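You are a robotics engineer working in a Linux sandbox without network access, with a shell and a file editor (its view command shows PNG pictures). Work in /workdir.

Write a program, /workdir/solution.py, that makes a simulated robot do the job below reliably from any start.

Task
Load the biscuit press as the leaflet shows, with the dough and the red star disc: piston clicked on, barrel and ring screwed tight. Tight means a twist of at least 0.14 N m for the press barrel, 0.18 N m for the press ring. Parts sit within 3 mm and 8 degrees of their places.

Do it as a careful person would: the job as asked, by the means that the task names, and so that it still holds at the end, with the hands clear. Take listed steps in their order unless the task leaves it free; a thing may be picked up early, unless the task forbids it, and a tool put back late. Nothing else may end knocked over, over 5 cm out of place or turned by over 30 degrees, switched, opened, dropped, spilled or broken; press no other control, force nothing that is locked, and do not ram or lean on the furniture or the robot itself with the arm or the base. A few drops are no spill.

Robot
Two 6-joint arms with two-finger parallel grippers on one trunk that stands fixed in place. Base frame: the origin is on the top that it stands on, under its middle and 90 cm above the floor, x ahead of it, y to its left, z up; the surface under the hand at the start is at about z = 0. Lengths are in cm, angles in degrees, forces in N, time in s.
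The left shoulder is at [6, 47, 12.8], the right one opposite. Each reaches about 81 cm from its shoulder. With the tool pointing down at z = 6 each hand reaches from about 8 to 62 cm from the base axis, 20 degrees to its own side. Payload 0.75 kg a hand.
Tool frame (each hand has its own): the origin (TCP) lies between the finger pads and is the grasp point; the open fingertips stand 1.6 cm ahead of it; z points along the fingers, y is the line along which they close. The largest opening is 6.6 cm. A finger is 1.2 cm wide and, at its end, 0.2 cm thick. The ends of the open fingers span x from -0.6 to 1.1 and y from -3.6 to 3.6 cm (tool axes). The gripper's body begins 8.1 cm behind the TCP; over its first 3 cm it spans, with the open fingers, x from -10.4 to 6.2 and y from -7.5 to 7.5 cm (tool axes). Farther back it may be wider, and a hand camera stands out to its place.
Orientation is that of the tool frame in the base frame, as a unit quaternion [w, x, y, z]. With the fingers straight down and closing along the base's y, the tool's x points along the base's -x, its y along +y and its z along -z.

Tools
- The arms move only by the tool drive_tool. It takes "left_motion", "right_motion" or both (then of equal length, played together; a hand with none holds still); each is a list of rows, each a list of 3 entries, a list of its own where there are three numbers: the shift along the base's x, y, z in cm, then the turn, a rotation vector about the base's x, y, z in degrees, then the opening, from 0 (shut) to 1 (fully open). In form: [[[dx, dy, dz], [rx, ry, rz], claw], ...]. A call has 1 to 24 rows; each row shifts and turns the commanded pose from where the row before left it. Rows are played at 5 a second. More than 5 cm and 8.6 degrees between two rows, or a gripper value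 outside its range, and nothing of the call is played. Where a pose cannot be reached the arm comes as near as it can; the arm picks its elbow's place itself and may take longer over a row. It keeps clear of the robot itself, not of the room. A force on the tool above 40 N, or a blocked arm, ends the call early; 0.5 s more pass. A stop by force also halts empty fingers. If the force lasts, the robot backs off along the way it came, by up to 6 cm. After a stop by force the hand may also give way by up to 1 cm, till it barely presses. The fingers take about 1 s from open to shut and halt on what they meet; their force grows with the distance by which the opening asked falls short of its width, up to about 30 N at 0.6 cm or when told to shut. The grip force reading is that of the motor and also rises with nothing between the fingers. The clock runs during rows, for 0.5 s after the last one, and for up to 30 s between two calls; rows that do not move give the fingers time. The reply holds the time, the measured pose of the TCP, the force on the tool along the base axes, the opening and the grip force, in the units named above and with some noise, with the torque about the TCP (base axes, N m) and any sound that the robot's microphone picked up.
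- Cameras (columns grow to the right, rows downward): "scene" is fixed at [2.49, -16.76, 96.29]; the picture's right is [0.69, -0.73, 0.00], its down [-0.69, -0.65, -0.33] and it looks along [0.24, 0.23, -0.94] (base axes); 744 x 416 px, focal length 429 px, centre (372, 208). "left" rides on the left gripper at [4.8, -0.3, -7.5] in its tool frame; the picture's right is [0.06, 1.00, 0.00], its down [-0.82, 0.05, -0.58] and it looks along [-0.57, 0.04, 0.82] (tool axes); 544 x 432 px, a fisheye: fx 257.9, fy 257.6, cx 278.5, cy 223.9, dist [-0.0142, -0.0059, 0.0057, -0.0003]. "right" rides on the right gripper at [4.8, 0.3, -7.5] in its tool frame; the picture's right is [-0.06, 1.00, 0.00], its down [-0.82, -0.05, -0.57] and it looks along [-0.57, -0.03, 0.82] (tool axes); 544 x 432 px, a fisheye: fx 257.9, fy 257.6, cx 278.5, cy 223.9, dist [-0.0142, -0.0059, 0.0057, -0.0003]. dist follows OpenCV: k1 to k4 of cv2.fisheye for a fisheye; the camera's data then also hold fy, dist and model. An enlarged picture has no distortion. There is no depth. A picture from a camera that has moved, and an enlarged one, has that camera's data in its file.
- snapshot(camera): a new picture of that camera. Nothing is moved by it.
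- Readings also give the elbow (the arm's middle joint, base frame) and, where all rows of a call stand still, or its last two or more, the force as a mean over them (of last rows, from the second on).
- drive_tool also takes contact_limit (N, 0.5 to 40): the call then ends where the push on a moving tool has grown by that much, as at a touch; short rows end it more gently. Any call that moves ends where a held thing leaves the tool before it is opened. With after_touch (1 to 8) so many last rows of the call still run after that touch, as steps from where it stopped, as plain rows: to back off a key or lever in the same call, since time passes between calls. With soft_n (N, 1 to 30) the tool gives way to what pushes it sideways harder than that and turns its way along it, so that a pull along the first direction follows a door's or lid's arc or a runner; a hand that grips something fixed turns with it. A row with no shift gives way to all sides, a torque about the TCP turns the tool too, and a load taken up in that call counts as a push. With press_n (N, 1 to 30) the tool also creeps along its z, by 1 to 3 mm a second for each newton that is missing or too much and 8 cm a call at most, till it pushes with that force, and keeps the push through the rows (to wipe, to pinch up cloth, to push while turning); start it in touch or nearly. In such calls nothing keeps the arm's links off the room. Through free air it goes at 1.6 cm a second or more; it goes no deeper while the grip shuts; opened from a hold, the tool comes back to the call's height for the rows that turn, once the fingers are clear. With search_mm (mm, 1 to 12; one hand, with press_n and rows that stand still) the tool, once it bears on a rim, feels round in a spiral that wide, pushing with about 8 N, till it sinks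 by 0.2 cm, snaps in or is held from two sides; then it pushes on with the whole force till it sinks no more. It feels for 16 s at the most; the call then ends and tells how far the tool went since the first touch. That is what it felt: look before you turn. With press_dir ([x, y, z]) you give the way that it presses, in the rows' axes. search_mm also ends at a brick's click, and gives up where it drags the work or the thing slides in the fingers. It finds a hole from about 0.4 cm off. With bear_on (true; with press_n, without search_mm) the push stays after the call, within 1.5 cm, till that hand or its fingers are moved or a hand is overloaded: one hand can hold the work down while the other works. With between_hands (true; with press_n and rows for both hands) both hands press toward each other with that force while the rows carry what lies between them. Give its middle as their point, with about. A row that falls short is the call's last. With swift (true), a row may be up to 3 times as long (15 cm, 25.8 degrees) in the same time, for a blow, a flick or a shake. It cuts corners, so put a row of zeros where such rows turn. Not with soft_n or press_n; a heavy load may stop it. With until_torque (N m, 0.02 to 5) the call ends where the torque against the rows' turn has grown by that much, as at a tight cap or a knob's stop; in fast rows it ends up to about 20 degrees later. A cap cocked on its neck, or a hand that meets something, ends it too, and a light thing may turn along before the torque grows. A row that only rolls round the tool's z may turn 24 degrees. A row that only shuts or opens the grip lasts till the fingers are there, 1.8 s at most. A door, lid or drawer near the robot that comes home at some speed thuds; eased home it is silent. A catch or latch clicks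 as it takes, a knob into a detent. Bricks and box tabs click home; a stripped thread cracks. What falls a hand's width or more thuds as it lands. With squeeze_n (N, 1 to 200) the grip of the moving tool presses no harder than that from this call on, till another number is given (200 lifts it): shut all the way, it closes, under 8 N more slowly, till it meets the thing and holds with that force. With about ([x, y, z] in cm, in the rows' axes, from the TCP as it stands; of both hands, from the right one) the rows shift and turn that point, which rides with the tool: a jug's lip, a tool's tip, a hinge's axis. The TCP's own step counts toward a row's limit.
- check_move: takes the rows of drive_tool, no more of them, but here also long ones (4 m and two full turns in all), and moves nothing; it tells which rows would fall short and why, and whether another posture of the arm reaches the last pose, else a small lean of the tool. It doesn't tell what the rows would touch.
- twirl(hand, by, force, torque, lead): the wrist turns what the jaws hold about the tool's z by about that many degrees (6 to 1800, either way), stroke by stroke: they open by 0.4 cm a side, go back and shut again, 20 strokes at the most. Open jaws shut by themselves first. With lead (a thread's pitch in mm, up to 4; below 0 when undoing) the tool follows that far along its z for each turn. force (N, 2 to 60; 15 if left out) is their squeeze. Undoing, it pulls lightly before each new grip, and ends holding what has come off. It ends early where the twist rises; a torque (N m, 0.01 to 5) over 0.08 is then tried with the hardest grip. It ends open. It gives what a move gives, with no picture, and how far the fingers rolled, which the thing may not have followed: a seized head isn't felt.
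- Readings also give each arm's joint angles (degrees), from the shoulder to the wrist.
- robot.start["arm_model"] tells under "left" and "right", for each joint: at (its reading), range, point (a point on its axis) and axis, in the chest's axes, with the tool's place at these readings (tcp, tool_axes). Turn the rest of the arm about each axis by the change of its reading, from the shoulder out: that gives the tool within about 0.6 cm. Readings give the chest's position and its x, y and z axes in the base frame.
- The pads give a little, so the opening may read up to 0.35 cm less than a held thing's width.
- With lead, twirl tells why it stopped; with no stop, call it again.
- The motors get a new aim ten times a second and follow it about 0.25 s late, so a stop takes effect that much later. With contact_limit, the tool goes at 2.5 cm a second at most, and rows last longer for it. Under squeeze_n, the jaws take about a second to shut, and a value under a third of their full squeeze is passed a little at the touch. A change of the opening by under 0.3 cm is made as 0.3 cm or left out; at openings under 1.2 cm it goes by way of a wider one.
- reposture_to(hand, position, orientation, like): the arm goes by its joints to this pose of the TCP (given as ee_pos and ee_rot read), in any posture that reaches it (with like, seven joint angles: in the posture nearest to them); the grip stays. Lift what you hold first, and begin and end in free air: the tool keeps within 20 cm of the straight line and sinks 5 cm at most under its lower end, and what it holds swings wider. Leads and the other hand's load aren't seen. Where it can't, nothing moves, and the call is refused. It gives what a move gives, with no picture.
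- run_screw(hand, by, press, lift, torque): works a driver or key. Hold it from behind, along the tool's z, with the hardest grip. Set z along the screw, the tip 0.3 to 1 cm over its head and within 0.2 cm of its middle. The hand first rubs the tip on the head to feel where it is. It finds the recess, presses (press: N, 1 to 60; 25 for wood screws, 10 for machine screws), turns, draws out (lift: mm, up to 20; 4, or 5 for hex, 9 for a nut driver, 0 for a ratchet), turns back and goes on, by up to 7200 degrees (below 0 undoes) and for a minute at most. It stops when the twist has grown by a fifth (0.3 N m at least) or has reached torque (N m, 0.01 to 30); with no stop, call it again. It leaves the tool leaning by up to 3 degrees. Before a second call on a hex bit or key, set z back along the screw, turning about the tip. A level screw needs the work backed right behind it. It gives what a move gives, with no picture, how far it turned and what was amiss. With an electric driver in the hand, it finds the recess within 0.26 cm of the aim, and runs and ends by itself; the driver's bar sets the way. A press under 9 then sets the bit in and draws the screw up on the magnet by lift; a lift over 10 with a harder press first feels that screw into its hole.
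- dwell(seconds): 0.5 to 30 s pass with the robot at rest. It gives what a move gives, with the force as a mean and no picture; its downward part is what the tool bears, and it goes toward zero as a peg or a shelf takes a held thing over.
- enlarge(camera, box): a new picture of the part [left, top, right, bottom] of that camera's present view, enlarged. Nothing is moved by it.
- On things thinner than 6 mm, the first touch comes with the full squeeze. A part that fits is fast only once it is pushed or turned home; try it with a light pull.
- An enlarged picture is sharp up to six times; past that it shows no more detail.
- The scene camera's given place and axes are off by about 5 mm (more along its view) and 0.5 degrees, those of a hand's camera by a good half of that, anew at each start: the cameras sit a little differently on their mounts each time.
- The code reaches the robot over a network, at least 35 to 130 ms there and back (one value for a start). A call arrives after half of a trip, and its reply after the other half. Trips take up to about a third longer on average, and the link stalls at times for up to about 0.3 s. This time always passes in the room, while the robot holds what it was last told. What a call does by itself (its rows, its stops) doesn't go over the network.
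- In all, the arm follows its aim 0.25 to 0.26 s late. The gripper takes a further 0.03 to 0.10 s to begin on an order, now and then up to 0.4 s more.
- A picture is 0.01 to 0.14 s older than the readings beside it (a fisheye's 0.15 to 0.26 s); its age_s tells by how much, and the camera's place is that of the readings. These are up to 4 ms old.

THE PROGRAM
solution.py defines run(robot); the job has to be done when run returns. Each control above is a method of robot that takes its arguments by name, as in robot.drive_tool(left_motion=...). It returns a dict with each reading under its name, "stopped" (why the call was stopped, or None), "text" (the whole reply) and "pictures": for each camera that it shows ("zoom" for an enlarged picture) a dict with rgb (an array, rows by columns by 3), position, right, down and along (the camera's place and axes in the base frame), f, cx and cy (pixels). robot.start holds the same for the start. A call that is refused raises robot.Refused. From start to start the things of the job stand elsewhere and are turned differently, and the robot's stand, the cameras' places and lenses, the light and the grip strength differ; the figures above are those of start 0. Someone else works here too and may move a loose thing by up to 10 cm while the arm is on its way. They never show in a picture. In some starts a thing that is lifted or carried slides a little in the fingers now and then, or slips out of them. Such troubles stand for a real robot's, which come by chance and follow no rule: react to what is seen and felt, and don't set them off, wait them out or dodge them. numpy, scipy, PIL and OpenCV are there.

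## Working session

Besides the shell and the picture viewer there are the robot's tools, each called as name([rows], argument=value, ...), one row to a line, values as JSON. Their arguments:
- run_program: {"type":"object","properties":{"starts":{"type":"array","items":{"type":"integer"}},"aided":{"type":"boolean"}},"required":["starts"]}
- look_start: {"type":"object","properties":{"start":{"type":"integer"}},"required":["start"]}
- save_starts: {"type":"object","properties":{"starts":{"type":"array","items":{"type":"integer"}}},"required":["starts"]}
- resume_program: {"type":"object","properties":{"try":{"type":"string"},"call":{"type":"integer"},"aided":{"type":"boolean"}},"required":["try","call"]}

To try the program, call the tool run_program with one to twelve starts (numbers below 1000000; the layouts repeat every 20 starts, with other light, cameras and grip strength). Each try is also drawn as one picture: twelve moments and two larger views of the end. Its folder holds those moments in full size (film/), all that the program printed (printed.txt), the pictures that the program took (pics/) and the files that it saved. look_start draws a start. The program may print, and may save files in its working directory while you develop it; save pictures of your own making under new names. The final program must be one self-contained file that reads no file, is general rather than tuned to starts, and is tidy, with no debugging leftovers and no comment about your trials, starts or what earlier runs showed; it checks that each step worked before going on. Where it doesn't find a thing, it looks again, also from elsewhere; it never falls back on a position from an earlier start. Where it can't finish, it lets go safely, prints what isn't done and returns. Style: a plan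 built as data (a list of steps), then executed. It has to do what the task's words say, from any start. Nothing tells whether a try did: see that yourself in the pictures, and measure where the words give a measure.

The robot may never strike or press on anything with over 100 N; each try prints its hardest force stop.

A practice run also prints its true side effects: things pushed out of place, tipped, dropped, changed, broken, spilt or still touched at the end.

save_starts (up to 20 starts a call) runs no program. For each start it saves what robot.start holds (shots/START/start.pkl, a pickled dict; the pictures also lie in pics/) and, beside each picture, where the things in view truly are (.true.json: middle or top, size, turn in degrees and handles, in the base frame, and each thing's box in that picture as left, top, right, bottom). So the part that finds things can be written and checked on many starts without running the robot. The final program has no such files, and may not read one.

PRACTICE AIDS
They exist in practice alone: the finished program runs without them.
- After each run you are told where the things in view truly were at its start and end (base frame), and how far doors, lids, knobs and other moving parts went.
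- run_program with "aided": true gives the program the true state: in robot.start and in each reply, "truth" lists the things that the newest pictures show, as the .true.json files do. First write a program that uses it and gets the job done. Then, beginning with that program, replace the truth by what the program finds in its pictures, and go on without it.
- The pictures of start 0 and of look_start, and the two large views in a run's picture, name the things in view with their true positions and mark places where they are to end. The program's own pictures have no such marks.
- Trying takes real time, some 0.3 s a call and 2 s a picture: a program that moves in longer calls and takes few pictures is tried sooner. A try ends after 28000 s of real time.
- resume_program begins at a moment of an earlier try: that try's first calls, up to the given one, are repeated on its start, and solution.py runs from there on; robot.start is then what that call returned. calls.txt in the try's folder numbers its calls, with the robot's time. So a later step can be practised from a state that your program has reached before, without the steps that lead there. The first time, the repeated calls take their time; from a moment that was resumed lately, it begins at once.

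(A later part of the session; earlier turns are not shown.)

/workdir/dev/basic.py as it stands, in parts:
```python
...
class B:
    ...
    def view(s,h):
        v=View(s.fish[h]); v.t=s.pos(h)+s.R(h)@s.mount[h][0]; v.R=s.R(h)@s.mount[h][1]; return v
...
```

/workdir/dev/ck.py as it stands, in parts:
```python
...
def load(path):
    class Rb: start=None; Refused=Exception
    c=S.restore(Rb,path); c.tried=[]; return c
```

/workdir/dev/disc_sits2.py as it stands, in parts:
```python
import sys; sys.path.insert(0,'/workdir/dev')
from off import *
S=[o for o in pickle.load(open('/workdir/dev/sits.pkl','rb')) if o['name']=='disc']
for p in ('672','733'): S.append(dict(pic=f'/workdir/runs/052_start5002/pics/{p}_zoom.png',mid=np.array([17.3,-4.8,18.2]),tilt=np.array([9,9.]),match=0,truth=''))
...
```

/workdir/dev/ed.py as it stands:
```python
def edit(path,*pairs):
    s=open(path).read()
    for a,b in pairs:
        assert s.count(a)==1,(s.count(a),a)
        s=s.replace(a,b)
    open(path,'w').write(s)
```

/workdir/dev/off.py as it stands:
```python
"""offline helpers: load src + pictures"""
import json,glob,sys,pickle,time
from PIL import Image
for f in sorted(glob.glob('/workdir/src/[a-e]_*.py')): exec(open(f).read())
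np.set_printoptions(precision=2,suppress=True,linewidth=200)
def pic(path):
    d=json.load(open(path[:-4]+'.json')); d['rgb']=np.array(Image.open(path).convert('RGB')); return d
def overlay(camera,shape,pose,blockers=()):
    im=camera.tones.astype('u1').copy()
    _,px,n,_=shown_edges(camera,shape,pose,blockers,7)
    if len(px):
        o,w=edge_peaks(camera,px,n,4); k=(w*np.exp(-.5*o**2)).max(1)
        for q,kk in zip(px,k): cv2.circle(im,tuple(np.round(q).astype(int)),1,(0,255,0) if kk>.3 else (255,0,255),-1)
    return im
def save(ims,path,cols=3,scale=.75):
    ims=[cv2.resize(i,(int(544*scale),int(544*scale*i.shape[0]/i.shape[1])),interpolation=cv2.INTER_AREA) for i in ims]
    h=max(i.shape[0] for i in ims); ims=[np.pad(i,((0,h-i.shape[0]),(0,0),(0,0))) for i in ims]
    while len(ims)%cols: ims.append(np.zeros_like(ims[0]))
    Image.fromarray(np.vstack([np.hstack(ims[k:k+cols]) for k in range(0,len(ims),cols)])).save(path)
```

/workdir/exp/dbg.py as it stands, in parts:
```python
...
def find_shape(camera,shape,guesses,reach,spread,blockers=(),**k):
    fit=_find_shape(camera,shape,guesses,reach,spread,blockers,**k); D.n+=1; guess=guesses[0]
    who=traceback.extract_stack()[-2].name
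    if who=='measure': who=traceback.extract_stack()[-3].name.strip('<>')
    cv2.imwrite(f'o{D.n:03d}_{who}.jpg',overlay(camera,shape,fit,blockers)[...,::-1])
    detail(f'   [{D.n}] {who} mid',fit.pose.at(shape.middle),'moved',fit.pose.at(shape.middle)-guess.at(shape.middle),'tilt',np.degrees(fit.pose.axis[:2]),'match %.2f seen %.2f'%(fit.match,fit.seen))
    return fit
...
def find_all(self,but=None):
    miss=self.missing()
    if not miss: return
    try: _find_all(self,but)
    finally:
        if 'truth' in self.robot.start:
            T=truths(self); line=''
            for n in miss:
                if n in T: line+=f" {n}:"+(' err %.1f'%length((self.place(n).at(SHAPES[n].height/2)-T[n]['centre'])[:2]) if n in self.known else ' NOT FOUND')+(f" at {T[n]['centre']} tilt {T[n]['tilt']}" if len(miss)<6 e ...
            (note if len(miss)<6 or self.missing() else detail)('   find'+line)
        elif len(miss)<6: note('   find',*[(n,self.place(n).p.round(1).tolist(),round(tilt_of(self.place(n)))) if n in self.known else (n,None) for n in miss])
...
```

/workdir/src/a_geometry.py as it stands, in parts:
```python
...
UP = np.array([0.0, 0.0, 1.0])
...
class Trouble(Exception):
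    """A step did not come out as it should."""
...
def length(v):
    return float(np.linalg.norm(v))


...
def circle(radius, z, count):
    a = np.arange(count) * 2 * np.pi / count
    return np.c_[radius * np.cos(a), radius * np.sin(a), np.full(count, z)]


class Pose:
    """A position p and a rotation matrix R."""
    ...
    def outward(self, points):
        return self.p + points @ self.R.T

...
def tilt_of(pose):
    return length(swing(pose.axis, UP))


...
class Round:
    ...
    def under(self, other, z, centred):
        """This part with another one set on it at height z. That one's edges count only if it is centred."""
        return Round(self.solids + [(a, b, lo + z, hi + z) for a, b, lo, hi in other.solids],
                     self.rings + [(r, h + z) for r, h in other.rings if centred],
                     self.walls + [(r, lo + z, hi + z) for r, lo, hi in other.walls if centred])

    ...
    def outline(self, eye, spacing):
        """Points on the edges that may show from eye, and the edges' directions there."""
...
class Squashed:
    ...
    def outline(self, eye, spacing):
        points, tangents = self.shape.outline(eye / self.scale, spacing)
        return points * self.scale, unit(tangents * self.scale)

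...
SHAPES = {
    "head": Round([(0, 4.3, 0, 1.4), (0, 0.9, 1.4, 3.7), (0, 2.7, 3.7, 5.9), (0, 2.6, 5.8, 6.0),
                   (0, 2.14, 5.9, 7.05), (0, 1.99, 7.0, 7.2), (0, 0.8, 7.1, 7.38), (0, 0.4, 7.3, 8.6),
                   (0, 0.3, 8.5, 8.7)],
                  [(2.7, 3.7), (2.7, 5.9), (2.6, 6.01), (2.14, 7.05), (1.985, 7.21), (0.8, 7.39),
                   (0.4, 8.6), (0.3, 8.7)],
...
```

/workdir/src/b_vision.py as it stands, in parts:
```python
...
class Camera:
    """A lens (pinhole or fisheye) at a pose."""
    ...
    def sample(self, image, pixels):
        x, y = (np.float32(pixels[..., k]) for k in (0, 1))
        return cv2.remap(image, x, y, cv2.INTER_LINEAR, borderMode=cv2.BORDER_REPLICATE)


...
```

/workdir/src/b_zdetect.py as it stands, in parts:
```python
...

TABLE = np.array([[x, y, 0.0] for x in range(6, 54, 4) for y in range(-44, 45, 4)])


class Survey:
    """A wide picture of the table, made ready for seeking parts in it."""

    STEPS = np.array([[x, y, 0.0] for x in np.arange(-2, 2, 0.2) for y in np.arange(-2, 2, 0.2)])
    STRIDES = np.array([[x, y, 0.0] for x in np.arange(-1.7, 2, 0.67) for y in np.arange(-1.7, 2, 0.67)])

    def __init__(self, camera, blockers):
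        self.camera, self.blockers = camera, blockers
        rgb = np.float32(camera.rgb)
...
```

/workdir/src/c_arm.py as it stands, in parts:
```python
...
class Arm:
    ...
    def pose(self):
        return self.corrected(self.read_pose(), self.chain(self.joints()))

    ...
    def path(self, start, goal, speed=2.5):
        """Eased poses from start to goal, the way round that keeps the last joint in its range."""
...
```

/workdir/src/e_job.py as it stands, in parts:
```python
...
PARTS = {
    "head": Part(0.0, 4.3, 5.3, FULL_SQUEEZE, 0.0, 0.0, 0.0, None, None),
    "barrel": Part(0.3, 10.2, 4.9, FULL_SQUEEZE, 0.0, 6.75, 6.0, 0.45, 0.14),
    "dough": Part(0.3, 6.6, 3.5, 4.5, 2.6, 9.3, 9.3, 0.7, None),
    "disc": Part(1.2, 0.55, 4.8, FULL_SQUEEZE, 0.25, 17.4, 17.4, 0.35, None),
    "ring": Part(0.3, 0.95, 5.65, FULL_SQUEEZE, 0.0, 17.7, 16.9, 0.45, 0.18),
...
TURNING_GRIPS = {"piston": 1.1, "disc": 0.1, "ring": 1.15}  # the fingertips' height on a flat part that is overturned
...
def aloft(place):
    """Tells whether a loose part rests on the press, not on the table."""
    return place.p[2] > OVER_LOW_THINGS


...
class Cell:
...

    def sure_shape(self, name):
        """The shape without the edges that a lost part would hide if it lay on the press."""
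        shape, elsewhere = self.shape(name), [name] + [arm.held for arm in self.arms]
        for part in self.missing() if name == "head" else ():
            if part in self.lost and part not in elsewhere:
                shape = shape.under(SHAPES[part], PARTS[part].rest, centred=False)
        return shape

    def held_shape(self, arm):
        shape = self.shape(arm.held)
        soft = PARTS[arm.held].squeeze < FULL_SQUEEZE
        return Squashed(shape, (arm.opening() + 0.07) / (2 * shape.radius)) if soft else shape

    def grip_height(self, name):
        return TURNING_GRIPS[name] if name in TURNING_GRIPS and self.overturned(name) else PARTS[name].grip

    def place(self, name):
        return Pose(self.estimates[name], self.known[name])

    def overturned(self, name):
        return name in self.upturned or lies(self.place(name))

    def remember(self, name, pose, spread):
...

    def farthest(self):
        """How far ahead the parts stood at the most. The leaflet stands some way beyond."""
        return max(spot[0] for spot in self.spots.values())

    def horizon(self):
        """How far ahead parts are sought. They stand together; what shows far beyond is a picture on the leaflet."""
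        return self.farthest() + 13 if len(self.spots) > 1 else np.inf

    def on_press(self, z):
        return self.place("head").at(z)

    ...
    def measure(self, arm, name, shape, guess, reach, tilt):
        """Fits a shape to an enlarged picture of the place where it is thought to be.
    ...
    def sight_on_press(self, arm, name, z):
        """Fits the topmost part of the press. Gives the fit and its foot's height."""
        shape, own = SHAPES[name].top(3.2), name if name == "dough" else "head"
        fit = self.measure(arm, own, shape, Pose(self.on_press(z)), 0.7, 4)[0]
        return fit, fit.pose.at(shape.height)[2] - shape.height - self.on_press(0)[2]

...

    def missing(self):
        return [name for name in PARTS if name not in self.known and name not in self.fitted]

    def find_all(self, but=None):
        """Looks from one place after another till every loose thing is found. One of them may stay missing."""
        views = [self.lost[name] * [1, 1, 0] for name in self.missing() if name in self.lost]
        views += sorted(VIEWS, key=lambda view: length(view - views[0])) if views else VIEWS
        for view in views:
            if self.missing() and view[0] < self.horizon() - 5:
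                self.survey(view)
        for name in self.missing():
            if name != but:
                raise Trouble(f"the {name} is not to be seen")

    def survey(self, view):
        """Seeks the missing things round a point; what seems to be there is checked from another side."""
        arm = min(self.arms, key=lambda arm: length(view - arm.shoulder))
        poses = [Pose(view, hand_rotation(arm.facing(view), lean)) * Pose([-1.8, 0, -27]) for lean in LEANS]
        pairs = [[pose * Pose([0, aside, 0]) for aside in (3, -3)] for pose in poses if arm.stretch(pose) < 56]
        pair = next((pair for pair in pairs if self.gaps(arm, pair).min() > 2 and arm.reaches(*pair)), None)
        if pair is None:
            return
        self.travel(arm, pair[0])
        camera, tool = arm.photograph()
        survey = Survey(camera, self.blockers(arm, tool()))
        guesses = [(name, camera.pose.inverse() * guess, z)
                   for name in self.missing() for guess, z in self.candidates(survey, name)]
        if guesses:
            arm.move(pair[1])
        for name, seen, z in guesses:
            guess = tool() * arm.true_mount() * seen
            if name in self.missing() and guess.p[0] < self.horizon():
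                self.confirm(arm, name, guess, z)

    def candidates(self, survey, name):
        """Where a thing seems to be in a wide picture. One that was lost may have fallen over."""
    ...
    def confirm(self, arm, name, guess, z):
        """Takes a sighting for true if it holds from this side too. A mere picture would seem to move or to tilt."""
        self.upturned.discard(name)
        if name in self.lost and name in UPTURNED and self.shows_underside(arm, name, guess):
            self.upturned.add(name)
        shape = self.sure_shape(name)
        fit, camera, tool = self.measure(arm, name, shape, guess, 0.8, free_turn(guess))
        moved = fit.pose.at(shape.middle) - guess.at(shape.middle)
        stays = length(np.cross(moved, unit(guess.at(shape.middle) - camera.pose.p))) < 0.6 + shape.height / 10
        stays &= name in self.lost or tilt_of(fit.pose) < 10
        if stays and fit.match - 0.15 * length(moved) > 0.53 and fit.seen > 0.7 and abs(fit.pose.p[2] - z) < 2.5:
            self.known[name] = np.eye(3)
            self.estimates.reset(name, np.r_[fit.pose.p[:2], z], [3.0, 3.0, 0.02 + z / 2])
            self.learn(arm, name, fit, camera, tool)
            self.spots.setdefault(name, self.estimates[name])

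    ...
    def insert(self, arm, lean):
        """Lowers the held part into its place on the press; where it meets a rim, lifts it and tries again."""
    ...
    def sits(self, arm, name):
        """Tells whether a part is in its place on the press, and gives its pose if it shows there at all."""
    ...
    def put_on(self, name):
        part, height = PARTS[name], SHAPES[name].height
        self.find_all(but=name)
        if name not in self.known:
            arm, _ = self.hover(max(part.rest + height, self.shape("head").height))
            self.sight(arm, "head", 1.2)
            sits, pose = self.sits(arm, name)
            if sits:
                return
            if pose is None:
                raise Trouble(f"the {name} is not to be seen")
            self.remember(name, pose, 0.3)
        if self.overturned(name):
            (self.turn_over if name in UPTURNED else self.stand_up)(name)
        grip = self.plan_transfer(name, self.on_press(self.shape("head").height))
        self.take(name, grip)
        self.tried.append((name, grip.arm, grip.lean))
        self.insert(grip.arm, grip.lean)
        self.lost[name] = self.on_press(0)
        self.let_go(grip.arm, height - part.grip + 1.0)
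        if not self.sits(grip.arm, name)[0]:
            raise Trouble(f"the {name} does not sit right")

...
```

View /tmp/m1.png

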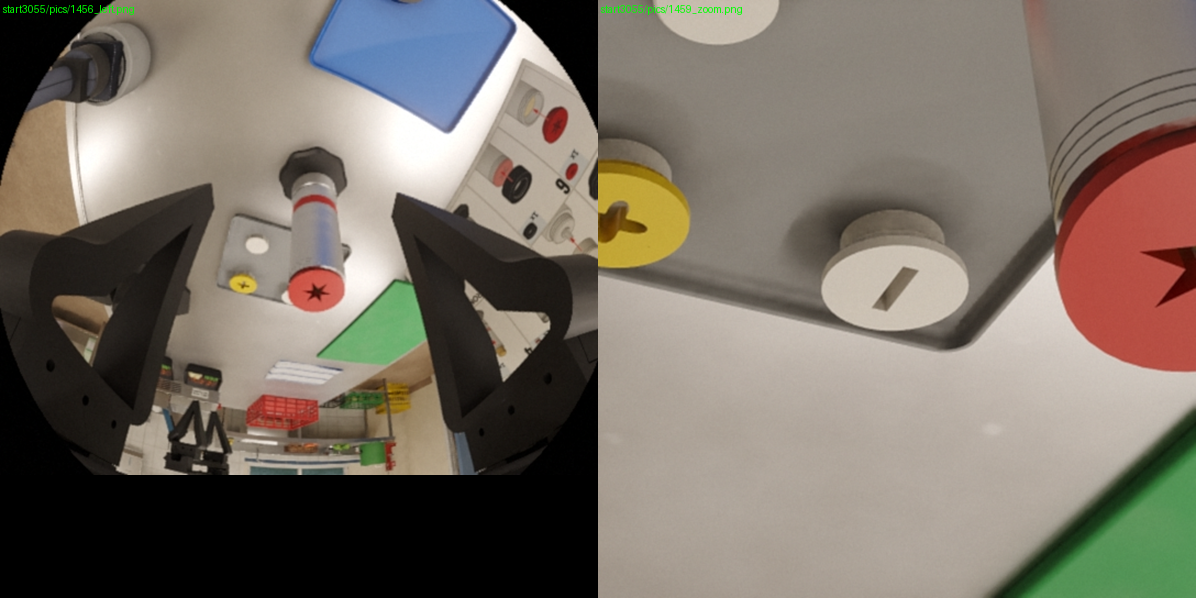

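```bash
cd /workdir; cat > /tmp/e7.py <<'EOF'
import sys; sys.path.insert(0,'/workdir/dev')
from ed import edit
edit('/workdir/src/b_zdetect.py',
 ('''}


TABLE = np.array([[x, y, 0.0] for x in range(6, 54, 4) for y in range(-44, 45, 4)])

''','''}
TABLE = np.array([[x, y, 0.0] for x in range(6, 54, 4) for y in range(-44, 45, 4)])


def shows_red(camera, disc):
    """Tells whether a disc at that pose is red. The other discs, and the barrel's mouth, have the same outline."""
    pixels = camera.pixels(disc.outward(circle(1.7, 1.0, 16)))
    red, green, blue = np.median(camera.sample(camera.rgb, pixels[None])[0], axis=0)
    return red - green > 0.2 * red + abs(green - blue)

'''))
s=open('/workdir/src/e_job.py').read()
a=s.index('    def sure_shape'); b=s.index('    def held_shape')
edit('/workdir/src/e_job.py',
 (s[a:b],'''    def sure_shape(self, name):
        """The shape without the edges that a lost part would hide if it lay on the press."""
        shape = self.shape(name)
        for part in self.lost_at_press() if name == "head" else ():
            shape = shape.under(SHAPES[part], PARTS[part].rest, centred=False)
        return shape

'''),
 ('''        return TURNING_GRIPS[name] if name in TURNING_GRIPS and self.overturned(name) else PARTS[name].grip
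''','''        """A part on the press is taken a little higher, so that the fingers miss what it rests on."""
        if name in TURNING_GRIPS and self.overturned(name):
            return TURNING_GRIPS[name]
        return PARTS[name].grip + 0.2 * aloft(self.place(name))
'''),
 ('''    def farthest(self):''','''    def missing(self, but=None):
        return [name for name in PARTS if name not in [*self.known, *self.fitted, but]]

    def lost_at_press(self):
        loose = set(self.missing(but="head")) - {arm.held for arm in self.arms}
        return [name for name, spot in self.lost.items()
                if name in loose and length((spot - self.estimates["head"])[:2]) < 4]

    def farthest(self):'''),
 ('''    def missing(self):
        return [name for name in PARTS if name not in self.known and name not in self.fitted]

''',''),
 ('''        """Looks from one place after another till every loose thing is found. One of them may stay missing."""
        views = [self.lost[name] * [1, 1, 0] for name in self.missing() if name in self.lost]
''','''        """Looks over the table from one place after another till every loose thing is found."""
        views = [self.lost[name] * [1, 1, 0] for name in self.missing(but) if name in self.lost]
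'''),
 ('''            if self.missing() and view[0] < self.horizon() - 5:
                self.survey(view)
        for name in self.missing():
            if name != but:
                raise Trouble(f"the {name} is not to be seen")

    def survey(self, view):
        """Seeks the missing things round a point;''','''            if self.missing(but) and view[0] < self.horizon() - 5:
                self.survey(view, self.missing(but))
        if self.missing(but):
            raise Trouble(f"the {self.missing(but)[0]} is not to be seen")

    def survey(self, view, names):
        """Seeks things round a point;'''),
 ("                   for name in self.missing() for guess, z in self.candidates(survey, name)]","                   for name in names for guess, z in self.candidates(survey, name)]"),
 ('''        stays &= name in self.lost or tilt_of(fit.pose) < 10
''','''        stays &= name in self.lost or tilt_of(fit.pose) < 10
        stays &= name != "disc" or shows_red(camera, fit.pose)
'''),
 ('''        fit = self.measure(arm, own, shape, Pose(self.on_press(z)), 0.7, 4)[0]
''','''        fit, camera, _ = self.measure(arm, own, shape, Pose(self.on_press(z)), 0.7, 4)
        if name == "disc" and not shows_red(camera, fit.pose):
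            fit = fit._replace(match=0.0)
'''),
 ('''        self.find_all(but=name)
        if name not in self.known:
            arm, _''','''        if name in self.lost_at_press():
            self.find_all(but=name)
            arm, _'''),
 ('''            if pose is None:
                raise Trouble(f"the {name} is not to be seen")
            self.remember(name, pose, 0.3)
''','''            if pose is not None:
                self.remember(name, pose, 0.3)
        self.find_all()
'''),
)
EOF
python3 /tmp/e7.py; awk 'length>120' src/*.py; sed -i 's/    miss=self.missing()/    miss=self.missing(but)/' exp/dbg.py
cat > dev/red.py <<'EOF'
import sys; sys.path.insert(0,'/workdir/dev')
from off import *
import re,os
# colour margins in the close pictures of first sightings (star disc), and of other discs, over all traced runs
M=[]
for o in pickle.load(open('/workdir/dev/sits.pkl','rb')):
    if o['name']!='disc': continue
    cam=Camera(pic(o['pic'])); g=Pose(o['mid']-.8*UP)
    fit=find_shape(cam,SHAPES['disc'],[g],2.0,[2,2,1,4,4,1])
    r,gr,b=np.median(cam.sample(cam.rgb,cam.pixels(fit.pose.outward(circle(1.7,1.,16)))[None])[0],axis=0)
    M.append(((r-gr-abs(gr-b))/r).round(2))
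print('red, on press',sorted(M))
R={}
for f in sorted(glob.glob('/workdir/shots/*/pics/*.true.json')):
    T=json.load(open(f)); p=f.replace('.true.json','.png'); im=np.array(Image.open(p).convert('RGB')).astype(float)
    T=T if isinstance(T,list) else T.get('things',T.get('truth'))
    for t in T:
        if t['name'].endswith(' disc') and 'box' in t:
            l,u,r_,d=t['box']; cx,cy,w,h=(l+r_)/2,(u+d)/2,(r_-l)/2,(d-u)/2
            if min(w,h)<6 or l<2 or u<2 or r_>im.shape[1]-2 or d>im.shape[0]-2: continue
            a=np.linspace(0,6.28,16); r,gr,b=np.median(im[(cy+.45*h*np.sin(a)).astype(int),(cx+.45*w*np.cos(a)).astype(int)],axis=0)
            R.setdefault(t['name'],[]).append((r-gr-abs(gr-b))/max(r,1))
for k,v in R.items(): print(k,len(v),np.percentile(v,[0,5,25,50,95,100]).round(2))
EOF
python3 dev/red.py
```

```text
red, on press [np.float64(0.46), np.float64(0.48), np.float64(0.48), np.float64(0.49), np.float64(0.52), np.float64(0.53), np.float64(0.55), np.float64(0.57), np.float64(0.57), np.float64(0.57), np.float64(0.58), np.float64(0.58), np.float64(0.59), np.float64(0.59), np.float64(0.59), np.float64(0.6), np.float64(0.6), np.float64(0.61), np.float64(0.61), np.float64(0.61), np.float64(0.62), np.float64(0.62), np.float64(0.62), np.float64(0.63), np.float64(0.64), np.float64(0.64), np.float64(0.65), np.float64(0.65), np.float64(0.65), np.float64(0.66), np.float64(0.66), np.float64(0.66), np.float64(0.66), np.float64(0.67)]
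star disc 40 [-1.   -0.24  0.53  0.62  0.68  0.7 ]
flower disc 39 [-1.   -0.62 -0.5  -0.46  0.    0.5 ]
bar disc 49 [-1.   -0.13 -0.03 -0.02  0.02  0.05]
```

```bash
cd /workdir && ls && ls old && cat build.sh && wc -l src/* && diff -r src old/c11a | head -300
```

```text
__pycache__
build.sh
dev
dr.sh
exp
last.sh
layouts.txt
mont.py
old
pics
runs
seg.sh
shots
solution.py
src
start0
a_geometry.py
b_vision.py
c10a
c10b
c11a
c5
c6a
c7a
c8a
c9a
c_arm.py
final046
final049
final052
#!/bin/bash
cd /workdir; cat src/[a-e]_*.py "$@" > solution.py; python3 -m py_compile solution.py
  275 src/a_geometry.py
  143 src/b_vision.py
   84 src/b_zdetect.py
  320 src/c_arm.py
  810 src/e_job.py
 1632 total
diff -r src/b_zdetect.py old/c11a/b_zdetect.py
25d24
< TABLE = np.array([[x, y, 0.0] for x in range(6, 54, 4) for y in range(-44, 45, 4)])
28,32c27
< def shows_red(camera, disc):
<     """Tells whether a disc at that pose is red. The other discs, and the barrel's mouth, have the same outline."""
<     pixels = camera.pixels(disc.outward(circle(1.7, 1.0, 16)))
<     red, green, blue = np.median(camera.sample(camera.rgb, pixels[None])[0], axis=0)
<     return red - green > 0.2 * red + abs(green - blue)
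---
> TABLE = np.array([[x, y, 0.0] for x in range(6, 54, 4) for y in range(-44, 45, 4)])
diff -r src/e_job.py old/c11a/e_job.py
5c5
< # that and at the end; slack: how far off it may seem without being caught on a rim; twist: what counts as tight.
---
> # that and at the end; slack: how much higher it may seem without being caught on a rim; twist: what counts as tight.
12c12
<     "disc": Part(1.2, 0.55, 4.8, FULL_SQUEEZE, 0.25, 17.4, 17.4, 0.35, None),
---
>     "disc": Part(1.2, 0.55, 4.8, FULL_SQUEEZE, 0.25, 17.4, 17.4, 0.4, None),
54,58d53
< def aloft(place):
<     """Tells whether a loose part rests on the press, not on the table."""
<     return place.p[2] > OVER_LOW_THINGS
< 
< 
106,112d100
<     def sure_shape(self, name):
<         """The shape without the edges that a lost part would hide if it lay on the press."""
<         shape = self.shape(name)
<         for part in self.lost_at_press() if name == "head" else ():
<             shape = shape.under(SHAPES[part], PARTS[part].rest, centred=False)
<         return shape
< 
119,122c107
<         """A part on the press is taken a little higher, so that the fingers miss what it rests on."""
<         if name in TURNING_GRIPS and self.overturned(name):
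<             return TURNING_GRIPS[name]
<         return PARTS[name].grip + 0.2 * aloft(self.place(name))
---
>         return TURNING_GRIPS[name] if name in TURNING_GRIPS and self.overturned(name) else PARTS[name].grip
145,152d129
<     def missing(self, but=None):
<         return [name for name in PARTS if name not in [*self.known, *self.fitted, but]]
< 
<     def lost_at_press(self):
<         loose = set(self.missing(but="head")) - {arm.held for arm in self.arms}
<         return [name for name, spot in self.lost.items()
<                 if name in loose and length((spot - self.estimates["head"])[:2]) < 4]
< 
211c188
<         fit, camera, tool = self.measure(arm, name, self.sure_shape(name), place, reach, free_turn(place))
---
>         fit, camera, tool = self.measure(arm, name, self.shape(name), place, reach, free_turn(place))
227,229c204
<         fit, camera, _ = self.measure(arm, own, shape, Pose(self.on_press(z)), 0.7, 4)
<         if name == "disc" and not shows_red(camera, fit.pose):
<             fit = fit._replace(match=0.0)
---
>         fit = self.measure(arm, own, shape, Pose(self.on_press(z)), 0.7, 4)[0]
247a223,225
>     def missing(self):
>         return [name for name in PARTS if name not in self.known and name not in self.fitted]
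> 
249,250c227,228
<         """Looks over the table from one place after another till every loose thing is found."""
<         views = [self.lost[name] * [1, 1, 0] for name in self.missing(but) if name in self.lost]
---
>         """Looks from one place after another till every loose thing is found. One of them may stay missing."""
>         views = [self.lost[name] * [1, 1, 0] for name in self.missing() if name in self.lost]
253,256c231,235
<             if self.missing(but) and view[0] < self.horizon() - 5:
<                 self.survey(view, self.missing(but))
<         if self.missing(but):
<             raise Trouble(f"the {self.missing(but)[0]} is not to be seen")
---
>             if self.missing() and view[0] < self.horizon() - 5:
>                 self.survey(view)
>         for name in self.missing():
>             if name != but:
>                 raise Trouble(f"the {name} is not to be seen")
258,259c237,238
<     def survey(self, view, names):
<         """Seeks things round a point; what seems to be there is checked from another side."""
---
>     def survey(self, view):
>         """Seeks the missing things round a point; what seems to be there is checked from another side."""
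270c249
<                    for name in names for guess, z in self.candidates(survey, name)]
---
>                    for name in self.missing() for guess, z in self.candidates(survey, name)]
304c283
<         shape = self.sure_shape(name)
---
>         shape = self.shape(name)
309d287
<         stays &= name != "disc" or shows_red(camera, fit.pose)
395c373
<             cost += self.hindrance(arm, tools, [name, "head"] if aloft(place) else [name]) + arm.stretch(tools[3]) / 4
---
>             cost += self.hindrance(arm, tools, [name, "head"] if place.p[2] > 5 else [name]) + arm.stretch(tools[3]) / 4
475,477d452
<         if aloft(place) and not self.withdraw(arm):
<             self.let_go(arm, 3)
<             raise Trouble(f"the {name} does not come off the press")
579c554
<         if rises.match <= stays.match or rises.pose.p[2] < place.p[2] + lift / 2:
---
>         if rises.match < stays.match or rises.pose.p[2] < place.p[2] + lift / 2:
589,590c564
<         off = np.r_[(fit.pose.p - self.on_press(0))[:2], max(0.0, z - part.rest)]
<         if there and length(off) < part.slack and tilt_of(fit.pose) < 5:
---
>         if there and z < part.rest + part.slack and tilt_of(fit.pose) < 5:
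666,667c640,641
<         if name in self.lost_at_press():
<             self.find_all(but=name)
---
>         self.find_all(but=name)
>         if name not in self.known:
673,675c647,649
<             if pose is not None:
<                 self.remember(name, pose, 0.3)
<         self.find_all()
---
>             if pose is None:
>                 raise Trouble(f"the {name} is not to be seen")
>             self.remember(name, pose, 0.3)
```

```bash
cd /workdir && mkdir -p old/c11b && cp src/* old/c11b/ && cat src/e_job.py | sed -n 1,420p
```

```text
# ----------------------------------------------------------------- the job

# floor: about how high its foot is at first; grip: the fingertips' height on it; width: the opening when it is held;
# squeeze: the grip's force; fall: how far it sinks when let go; rest and seat: its foot's height on the press after
# that and at the end; slack: how far off it may seem without being caught on a rim; twist: what counts as tight.
Part = namedtuple("Part", "floor grip width squeeze fall rest seat slack twist")
FULL_SQUEEZE, SWIVEL_SQUEEZE = 200, 8
PARTS = {
    "head": Part(0.0, 4.3, 5.3, FULL_SQUEEZE, 0.0, 0.0, 0.0, None, None),
    "barrel": Part(0.3, 10.2, 4.9, FULL_SQUEEZE, 0.0, 6.75, 6.0, 0.45, 0.14),
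    "dough": Part(0.3, 6.6, 3.5, 4.5, 2.6, 9.3, 9.3, 0.7, None),
    "disc": Part(1.2, 0.55, 4.8, FULL_SQUEEZE, 0.25, 17.4, 17.4, 0.35, None),
    "ring": Part(0.3, 0.95, 5.65, FULL_SQUEEZE, 0.0, 17.7, 16.9, 0.45, 0.18),
    "piston": Part(0.3, 0.95, 4.05, FULL_SQUEEZE, 0.0, 7.7, 7.5, 0.55, None),
}
PITCH = 0.3
TURNING_GRIPS = {"piston": 1.1, "disc": 0.1, "ring": 1.15}  # the fingertips' height on a flat part that is overturned
DRAG = 2.3  # how far it is drawn, on its edge, to tip it over
LOADED_HEIGHT, TRAY_HEIGHT = 18.7, 1.4
LEANS = (0, 10, 18, 25, 31, 37, 43)
RAISING_LEANS, TURNING_LEANS = (56, 63, 70, 80, 85, 90, 100), (-25, -31, -37, -65, -90)
OVER_LOW_THINGS, OVER_TALL_THINGS = 5.0, 15.0
BARRED = 100.0  # the cost of what cannot be done
ATTEMPTS = 8
VIEWS = [np.array([x, y, 0.0]) for x, y in [(24, 19), (24, -19), (22, 0), (34, 16), (34, -16), (15, 20), (15, -20),
                                             (33, -1), (26, 32), (26, -32), (17, -1), (39, 28), (39, -28)]]

Grip = namedtuple("Grip", "cost arm place yaw lean")


def gripping(place, height, yaw, lean=0.0):
    """The tool's pose for holding a part, with the fingertips' lowest corner at that height on it.

    Fingers that come from the side reach a little past its middle.
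    """
    slope = np.sin(np.radians(lean))
    pad = np.array([0.9 * max(0.0, slope), 0.0, Fingers.TIP - max(0.0, abs(lean) - 45) / 70])
    rotation, corner = hand_rotation(yaw, lean), Fingers.NEAR if lean > 0 else Fingers.FAR
    tool = Pose(place.p + (height + (corner - pad[0]) * slope) * UP - rotation @ pad, rotation)
    return tool.turned(swing(UP, place.axis), place.p)


def fingertips(tool):
    return tool.outward(np.array([[Fingers.NEAR, side * Arm.WIDEST / 2, Fingers.TIP] for side in (1, -1)]))


def carrying(grasp, foot, rotation):
    """The tool's pose, about so turned, that stands the held part upright with its foot at a point."""
    tool = Pose(np.zeros(3), rotation)
    part = tool * grasp
    return tool.turned(swing(part.axis, UP), part.p).shifted(foot - part.p)


def aloft(place):
    """Tells whether a loose part rests on the press, not on the table."""
    return place.p[2] > OVER_LOW_THINGS


def on_edge(name):
    """The frame in a flat part that is upright when it stands on its edge; the origin is where it will tip to."""
    return Pose(SHAPES[name].radius * np.array([-1.0, 0.0, 1.0]), turn([0.0, 90.0, 0.0]))


def peering(tool, name, lean):
    """A pose near this one from which the camera sees past the held part to where it goes.

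    What is under a long part in a leaning hand is out of the picture, so the hand then stands aside.
    """
    if name in ("barrel", "dough") and lean > 15:
        return tool * Pose([1.0, 6.0 * np.sign(tool.R[0, 1]), -4.5])
    return tool * Pose([-2.5, 0.0, -3.5])


class Cell:
    """The robot, what it knows of the things on the table, and the steps of the job."""

    def __init__(self, robot):
        self.robot, self.readings, self.estimates = robot, robot.start, Estimates()
        self.arms = [Arm(self, "left"), Arm(self, "right")]
        self.known = {}    # how the loose things whose places are known are turned; the head stands for the press
        self.lost = {}     # where to look first for the others
        self.spots = {}    # where each thing stood when it was first seen
        self.fitted = {}   # the heights of the parts on the press
        self.snags = []    # where the fingertips were when they met something
        self.tried = []    # the part, the arm and the lean of each try at putting a part on
        self.upturned = set()
        self.free_twist = {}
        self.snapped = False

    def order(self, control, **arguments):
        try:
            self.readings = getattr(self.robot, control)(**arguments)
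        except self.robot.Refused as reason:
            raise Trouble(str(reason))
        self.snapped |= "snap" in self.readings["text"]
        return self.readings["stopped"]

    # what stands where

    def shape(self, name):
        shape = UPTURNED[name] if name in self.upturned else SHAPES[name]
        for part, z in self.fitted.items() if name == "head" else ():
            shape = shape.under(SHAPES[part], z, centred=part != "dough")
        return shape

    def sure_shape(self, name):
        """The shape without the edges that a lost part would hide if it lay on the press."""
        shape = self.shape(name)
        for part in self.lost_at_press() if name == "head" else ():
            shape = shape.under(SHAPES[part], PARTS[part].rest, centred=False)
        return shape

    def held_shape(self, arm):
        shape = self.shape(arm.held)
        soft = PARTS[arm.held].squeeze < FULL_SQUEEZE
        return Squashed(shape, (arm.opening() + 0.07) / (2 * shape.radius)) if soft else shape

    def grip_height(self, name):
        """A part on the press is taken a little higher, so that the fingers miss what it rests on."""
        if name in TURNING_GRIPS and self.overturned(name):
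            return TURNING_GRIPS[name]
        return PARTS[name].grip + 0.2 * aloft(self.place(name))

    def place(self, name):
        return Pose(self.estimates[name], self.known[name])

    def overturned(self, name):
        return name in self.upturned or lies(self.place(name))

    def remember(self, name, pose, spread):
        flat = tilt_of(pose) < 6
        self.known[name] = np.eye(3) if flat else turn(swing(UP, pose.axis))
        middle = self.shape(name).middle
        foot = pose.at(middle) - middle * self.known[name][:, 2]
        if name == "head" and flat:
            self.estimates.reset(name, foot * [1, 1, 0], [spread, spread, 0.02])
        else:
            self.estimates.reset(name, foot, [spread] * 3)

    def lose(self, name):
        self.lost[name] = self.estimates[name]
        del self.known[name]
        return Trouble(f"the {name} is not where it was")

    def missing(self, but=None):
        return [name for name in PARTS if name not in [*self.known, *self.fitted, but]]

    def lost_at_press(self):
        loose = set(self.missing(but="head")) - {arm.held for arm in self.arms}
        return [name for name, spot in self.lost.items()
                if name in loose and length((spot - self.estimates["head"])[:2]) < 4]

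    def farthest(self):
        """How far ahead the parts stood at the most. The leaflet stands some way beyond."""
        return max(spot[0] for spot in self.spots.values())

    def horizon(self):
        """How far ahead parts are sought. They stand together; what shows far beyond is a picture on the leaflet."""
        return self.farthest() + 13 if len(self.spots) > 1 else np.inf

    def on_press(self, z):
        return self.place("head").at(z)

    def things(self, but=()):
        return [(self.shape(name), self.place(name)) for name in self.known if name not in but]

    def gaps(self, arm, tools, but=()):
        """How near the hand and what it holds come to each thing, at these poses."""
        body = HAND if arm.held is None else np.vstack([HAND, arm.grasp.outward(self.shape(arm.held).corners)])
        points = np.vstack([tool.outward(body) for tool in tools])
        things = self.things(but) + [(MAST, Pose(np.zeros(3)))]
        return np.array([shape.distance(place.inward(points)) for shape, place in things])

    # looking

    def blockers(self, arm, tool, but=()):
        held = [(self.held_shape(arm), tool * arm.grasp)] if arm.held and arm.held not in but else []
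        return [(Fingers(arm.opening()), tool)] + held + self.things(but)

    def measure(self, arm, name, shape, guess, reach, tilt):
        """Fits a shape to an enlarged picture of the place where it is thought to be.

        Where that is not clear, it may be nearer or farther, and a loose part may lie askew.
        """
        camera, tool = arm.photograph(guess.outward(shape.corners), reach + 0.5)
        spread = [reach, reach, max(0.3, reach / 2), tilt, tilt, tilt]
        middle = guess.at(shape.middle)
        guesses = [guess.shifted(share * reach * unit(middle - camera.pose.p)) for share in (0, 0.7, -0.7)]
        guesses += [guess.turned(guess.R @ vector, middle) for vector in circle(16, 0, 6) if name != "head"]
        return find_shape(camera, shape, guesses, reach, spread, self.blockers(arm, tool(), but=[name])), camera, tool

    def learn(self, arm, name, fit, camera, tool):
        """Takes from a fit both the thing's place and what is off in the arm."""
        middle, seen = self.shape(name).middle, camera.pose.inverse() * fit.pose

        def misfit():
            pose = tool() * arm.true_mount() * seen
            return np.r_[pose.at(middle) - self.estimates[name] - middle * UP, swing(UP, pose.axis)[:2]]

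        noise = fit.covariance[:5, :5] + np.diag([0.015, 0.015, 0.03, 0.15, 0.15]) ** 2
        for _ in range(2):
            if self.estimates.update(misfit, noise, gate=5):
                self.known[name] = np.eye(3)
                return
            self.estimates.loosen(name, [1.0, 1.0, 0.0 if name == "head" else 0.7])
        self.remember(name, fit.pose, 0.5)

    def sight(self, arm, name, reach):
        """Looks closely at a thing whose place is about known."""
        place = self.place(name)
        fit, camera, tool = self.measure(arm, name, self.sure_shape(name), place, reach, free_turn(place))
        if fit.match < GOOD_MATCH:
            raise self.lose(name)
        self.learn(arm, name, fit, camera, tool)

    def sight_top(self, arm):
        """The pose of the press as its top shows it; the top is what the next part has to meet."""
        press = self.shape("head")
        fit = self.measure(arm, "head", press.top(5.7), self.place("head"), 0.5, 0.5)[0]
        if fit.match < GOOD_MATCH:
            raise self.lose("head")
        return Pose(fit.pose.at(press.height) - press.height * UP)

    def sight_on_press(self, arm, name, z):
        """Fits the topmost part of the press. Gives the fit and its foot's height."""
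        shape, own = SHAPES[name].top(3.2), name if name == "dough" else "head"
        fit, camera, _ = self.measure(arm, own, shape, Pose(self.on_press(z)), 0.7, 4)
        if name == "disc" and not shows_red(camera, fit.pose):
            fit = fit._replace(match=0.0)
        return fit, fit.pose.at(shape.height)[2] - shape.height - self.on_press(0)[2]

    def check_grip(self, arm):
        """Makes sure that the part is held, and tells whether it was seen how it sits in the fingers."""
        if not self.holds(arm):
            raise Trouble(f"the {arm.held} is not held as it should be")
        shape, hand = self.held_shape(arm), arm.pose()
        camera, tool = arm.photograph((hand * arm.grasp).outward(shape.corners), 1.5)
        guesses = [tool() * arm.grasp.turned([0, a, 0], Fingers.TIP * UP) for a in (0, 10, -10, 20, -20, 32, -32)]
        blockers = self.blockers(arm, tool(), but=[arm.held])
        fit = find_shape(camera, shape, guesses, 1.0, [0.7, 0.7, 0.5, 4, 4, 1], blockers)
        if fit.match > GOOD_MATCH:
            arm.grasp = tool().inverse() * fit.pose
        return fit.match > GOOD_MATCH

    def holds(self, arm):
        return arm.held is not None and abs(arm.opening() - PARTS[arm.held].width) < 0.5

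    def find_all(self, but=None):
        """Looks over the table from one place after another till every loose thing is found."""
        views = [self.lost[name] * [1, 1, 0] for name in self.missing(but) if name in self.lost]
        views += sorted(VIEWS, key=lambda view: length(view - views[0])) if views else VIEWS
        for view in views:
            if self.missing(but) and view[0] < self.horizon() - 5:
                self.survey(view, self.missing(but))
        if self.missing(but):
            raise Trouble(f"the {self.missing(but)[0]} is not to be seen")

    def survey(self, view, names):
        """Seeks things round a point; what seems to be there is checked from another side."""
        arm = min(self.arms, key=lambda arm: length(view - arm.shoulder))
        poses = [Pose(view, hand_rotation(arm.facing(view), lean)) * Pose([-1.8, 0, -27]) for lean in LEANS]
        pairs = [[pose * Pose([0, aside, 0]) for aside in (3, -3)] for pose in poses if arm.stretch(pose) < 56]
        pair = next((pair for pair in pairs if self.gaps(arm, pair).min() > 2 and arm.reaches(*pair)), None)
        if pair is None:
            return
        self.travel(arm, pair[0])
        camera, tool = arm.photograph()
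        survey = Survey(camera, self.blockers(arm, tool()))
        guesses = [(name, camera.pose.inverse() * guess, z)
                   for name in names for guess, z in self.candidates(survey, name)]
        if guesses:
            arm.move(pair[1])
        for name, seen, z in guesses:
            guess = tool() * arm.true_mount() * seen
            if name in self.missing() and guess.p[0] < self.horizon():
                self.confirm(arm, name, guess, z)

    def candidates(self, survey, name):
        """Where a thing seems to be in a wide picture. One that was lost may have fallen over."""
        self.upturned.discard(name)
        shape, points = self.shape(name), survey.in_view[survey.in_view[:, 0] < self.horizon()]
        paints = PAINTS[name][:1] if name == "head" and self.fitted else PAINTS[name]
        standing = [Pose(point + PARTS[name].floor * UP) for point in points]
        found = survey.candidates(shape, paints, standing)
        if name in self.lost and name in UPTURNED:
            found += survey.candidates(UPTURNED[name], paints[-1:], standing)
        if name in self.lost and name in SIDE_PAINTS:
            lying = [Pose(point + (shape.radius + 0.5) * UP - shape.height / 2 * axis, turn(swing(UP, axis)))
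                     for point in points for axis in circle(1, 0, 48)]
            found += survey.candidates(shape, SIDE_PAINTS[name], lying)
        return found

    def shows_underside(self, arm, name, guess):
        shape = UPTURNED[name]
        fit, camera, _ = self.measure(arm, name, shape, guess, 0.8, free_turn(guess))
        telltale = fit_edges(camera, Round(shape.solids, shape.rings[:1], []), fit.pose, [0.03] * 6, widths=(1.5, 1))
        return fit.match > 0.58 and telltale.match > 0.3

    def confirm(self, arm, name, guess, z):
        """Takes a sighting for true if it holds from this side too. A mere picture would seem to move or to tilt."""
        self.upturned.discard(name)
        if name in self.lost and name in UPTURNED and self.shows_underside(arm, name, guess):
            self.upturned.add(name)
        shape = self.sure_shape(name)
        fit, camera, tool = self.measure(arm, name, shape, guess, 0.8, free_turn(guess))
        moved = fit.pose.at(shape.middle) - guess.at(shape.middle)
        stays = length(np.cross(moved, unit(guess.at(shape.middle) - camera.pose.p))) < 0.6 + shape.height / 10
        stays &= name in self.lost or tilt_of(fit.pose) < 10
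        stays &= name != "disc" or shows_red(camera, fit.pose)
        if stays and fit.match - 0.15 * length(moved) > 0.53 and fit.seen > 0.7 and abs(fit.pose.p[2] - z) < 2.5:
            self.known[name] = np.eye(3)
            self.estimates.reset(name, np.r_[fit.pose.p[:2], z], [3.0, 3.0, 0.02 + z / 2])
            self.learn(arm, name, fit, camera, tool)
            self.spots.setdefault(name, self.estimates[name])

    # getting about

    def travel(self, arm, goal):
        """Goes to a pose by a way that clears the things, once the other arm has made room."""
        for other in self.arms:
            if other is not arm and not other.bent_up():
                self.park(other)
        self.go(arm, goal)

    def go(self, arm, goal):
        """Takes the lowest way that clears the things, and the press wherever it may be; swerves round the mast."""
        start, ways = arm.pose(), []
        least = min(start.p[2], goal.p[2])
        if length((goal.p - start.p)[:2]) > 6 or length(swing(start.axis, goal.axis)) > 45:
            unseen = 0.0 if "head" in self.known else self.shape("head").height + 2
            hang, over = (length(arm.grasp.p), OVER_LOW_THINGS) if arm.held else (Fingers.TIP, OVER_TALL_THINGS)
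            least = max(least, hang + max(over, unseen))
        enough = np.minimum(2.5, self.gaps(arm, [goal]) - 0.3)
        for swerve, height in product((0, 4, 8), least + 1.5 * np.arange(14)):
            way = [arm.lifted(pose.shifted(outward * unit(pose.p * [1, 1, 0])), height)
                   for pose, outward in ((start, 0), (start, swerve), (goal, swerve), (goal, 0))]
            poses = [pose for leg in zip(way, way[1:]) for pose in arm.path(*leg)]
            shortfall = np.maximum(enough - self.gaps(arm, poses), 0).sum()
            shortfall += max(0.0, max(map(arm.stretch, poses)) - arm.REACH - 0.5)
            ways.append((shortfall + (height + 2 * swerve) / 100, way))
            if shortfall == 0:
                break
        arm.move(*min(ways, key=lambda way: way[0])[1], goal)

    def park(self, arm):
        spot = np.array([24.0, np.sign(arm.shoulder[1]) * 37.0, 26.0])
        goal = Pose(spot, hand_rotation(arm.facing(spot)))
        if arm.bent_up():
            back = self.from_the_side(arm, 9)
            arm.move(back.raised(arm.pose().p[2] - back.p[2]), back.raised(14), speed=1.5)
            arm.bend_wrist(goal, 90)
        elif length(arm.pose().p - spot) > 4:
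            self.go(arm, goal)

    def upright_arm(self):
        """The arm that best reaches over the press with its hand upright."""
        top = Pose(self.on_press(self.shape("head").height))
        tools = {arm: gripping(top, 2, arm.facing(top.p)) for arm in self.arms if not arm.bent_up()}
        arm = min(tools, key=lambda arm: arm.stretch(tools[arm]))
        if not arm.reaches(tools[arm]):
            raise Trouble("the press is out of reach")
        return arm

    def hover(self, top, aside=0):
        """Brings the nearer hand upright over the press, above a height. Gives the arm and its yaw."""
        arm = self.upright_arm()
        yaw = arm.facing(self.on_press(0)) + aside
        self.travel(arm, gripping(Pose(self.on_press(top)), 2, yaw))
        return arm, yaw

    # choosing

    def approach(self, name, place, yaw, lean):
        """The way in to a grip: high above, near, just above, and the grip itself."""
        tool = gripping(place, self.grip_height(name), yaw, lean)
        depth = place.outward(self.shape(name).corners)[:, 2].max() - fingertips(tool)[:, 2].min()
        near = tool.raised(depth + 2.5)
        back = max(3.0, (OVER_TALL_THINGS - near.at(Fingers.TIP)[2]) / -near.axis[2])
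        return near.shifted(-back * near.axis), near, tool.raised(depth + 1.0), tool

    def hindrance(self, arm, tools, but=()):
        """What speaks against these poses: a stretched or folded arm, things or trays close by, the leaflet's side."""
        x, _, z = np.vstack([tool.outward(HAND) for tool in tools]).T
        beyond = (x - 0.3 * z).max() - self.farthest()
        strain = max(max(stretch - 55.5, 3 * (20 - stretch)) for stretch in map(arm.stretch, tools))
        over_trays = min(tool.outward(HAND[HAND[:, 2] < -6])[:, 2].min() for tool in tools) - TRAY_HEIGHT
        gap = min(self.gaps(arm, tools, but).min(), 2 * over_trays)
        return max(0.0, strain) + max(0.0, beyond - 7) + 3 * max(0.0, 2.2 - gap) + BARRED * (gap < 0.2)

    def best_grip(self, name, grips):
        """Chooses among grips, each with the cost that it has later on. Jaws that close on a level clear most."""
        options = []
        for cost, arm, place, yaw, lean in grips:
            tools = self.approach(name, place, yaw, lean)
            cost += self.hindrance(arm, tools, [name, "head"] if aloft(place) else [name]) + arm.stretch(tools[3]) / 4
            cost += sum(max(0.0, 6 - 1.5 * length(tip - snag)) for tip in fingertips(tools[3]) for snag in self.snags)
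            cost += 15 * abs(tools[3].R[2, 1])
            options.append((Grip(cost, arm, place, yaw, lean), tools))
        for grip, tools in sorted(options, key=lambda option: option[0].cost):
            if grip.cost < BARRED and grip.arm.reaches(tools[0], tools[3]):
                return grip
        raise Trouble(f"no way to take the {name} and bring it to its place")

    def plan_transfer(self, name, foot):
        """Chooses the grip for bringing a standing part's foot to a point."""
        place, grips = self.place(name), []
        for arm, lean in product(self.arms, LEANS):
            tool = gripping(Pose(foot), PARTS[name].grip, arm.facing(foot), lean)
            tools = tool.raised(1.5), peering(tool, name, lean)
            cost = lean / 10 + max(0.0, max(map(arm.stretch, tools)) - 55.5) + self.tried.count((name, arm, lean))
            if arm.reaches(*tools):
                grips += [Grip(cost + abs(aside) / 100, arm, place, arm.facing(place.p) + aside, lean)
                          for aside in range(-150, 151, 15)]
        return self.best_grip(name, grips)

    def plan_raising(self, name):
        """Chooses the grip for standing up a part that lies. The dough may stand on either end."""
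        places, grips = [self.place(name)], []
        if name == "dough":
            places.append(Pose(places[0].at(SHAPES[name].height), turn(swing(UP, -places[0].axis))))
```

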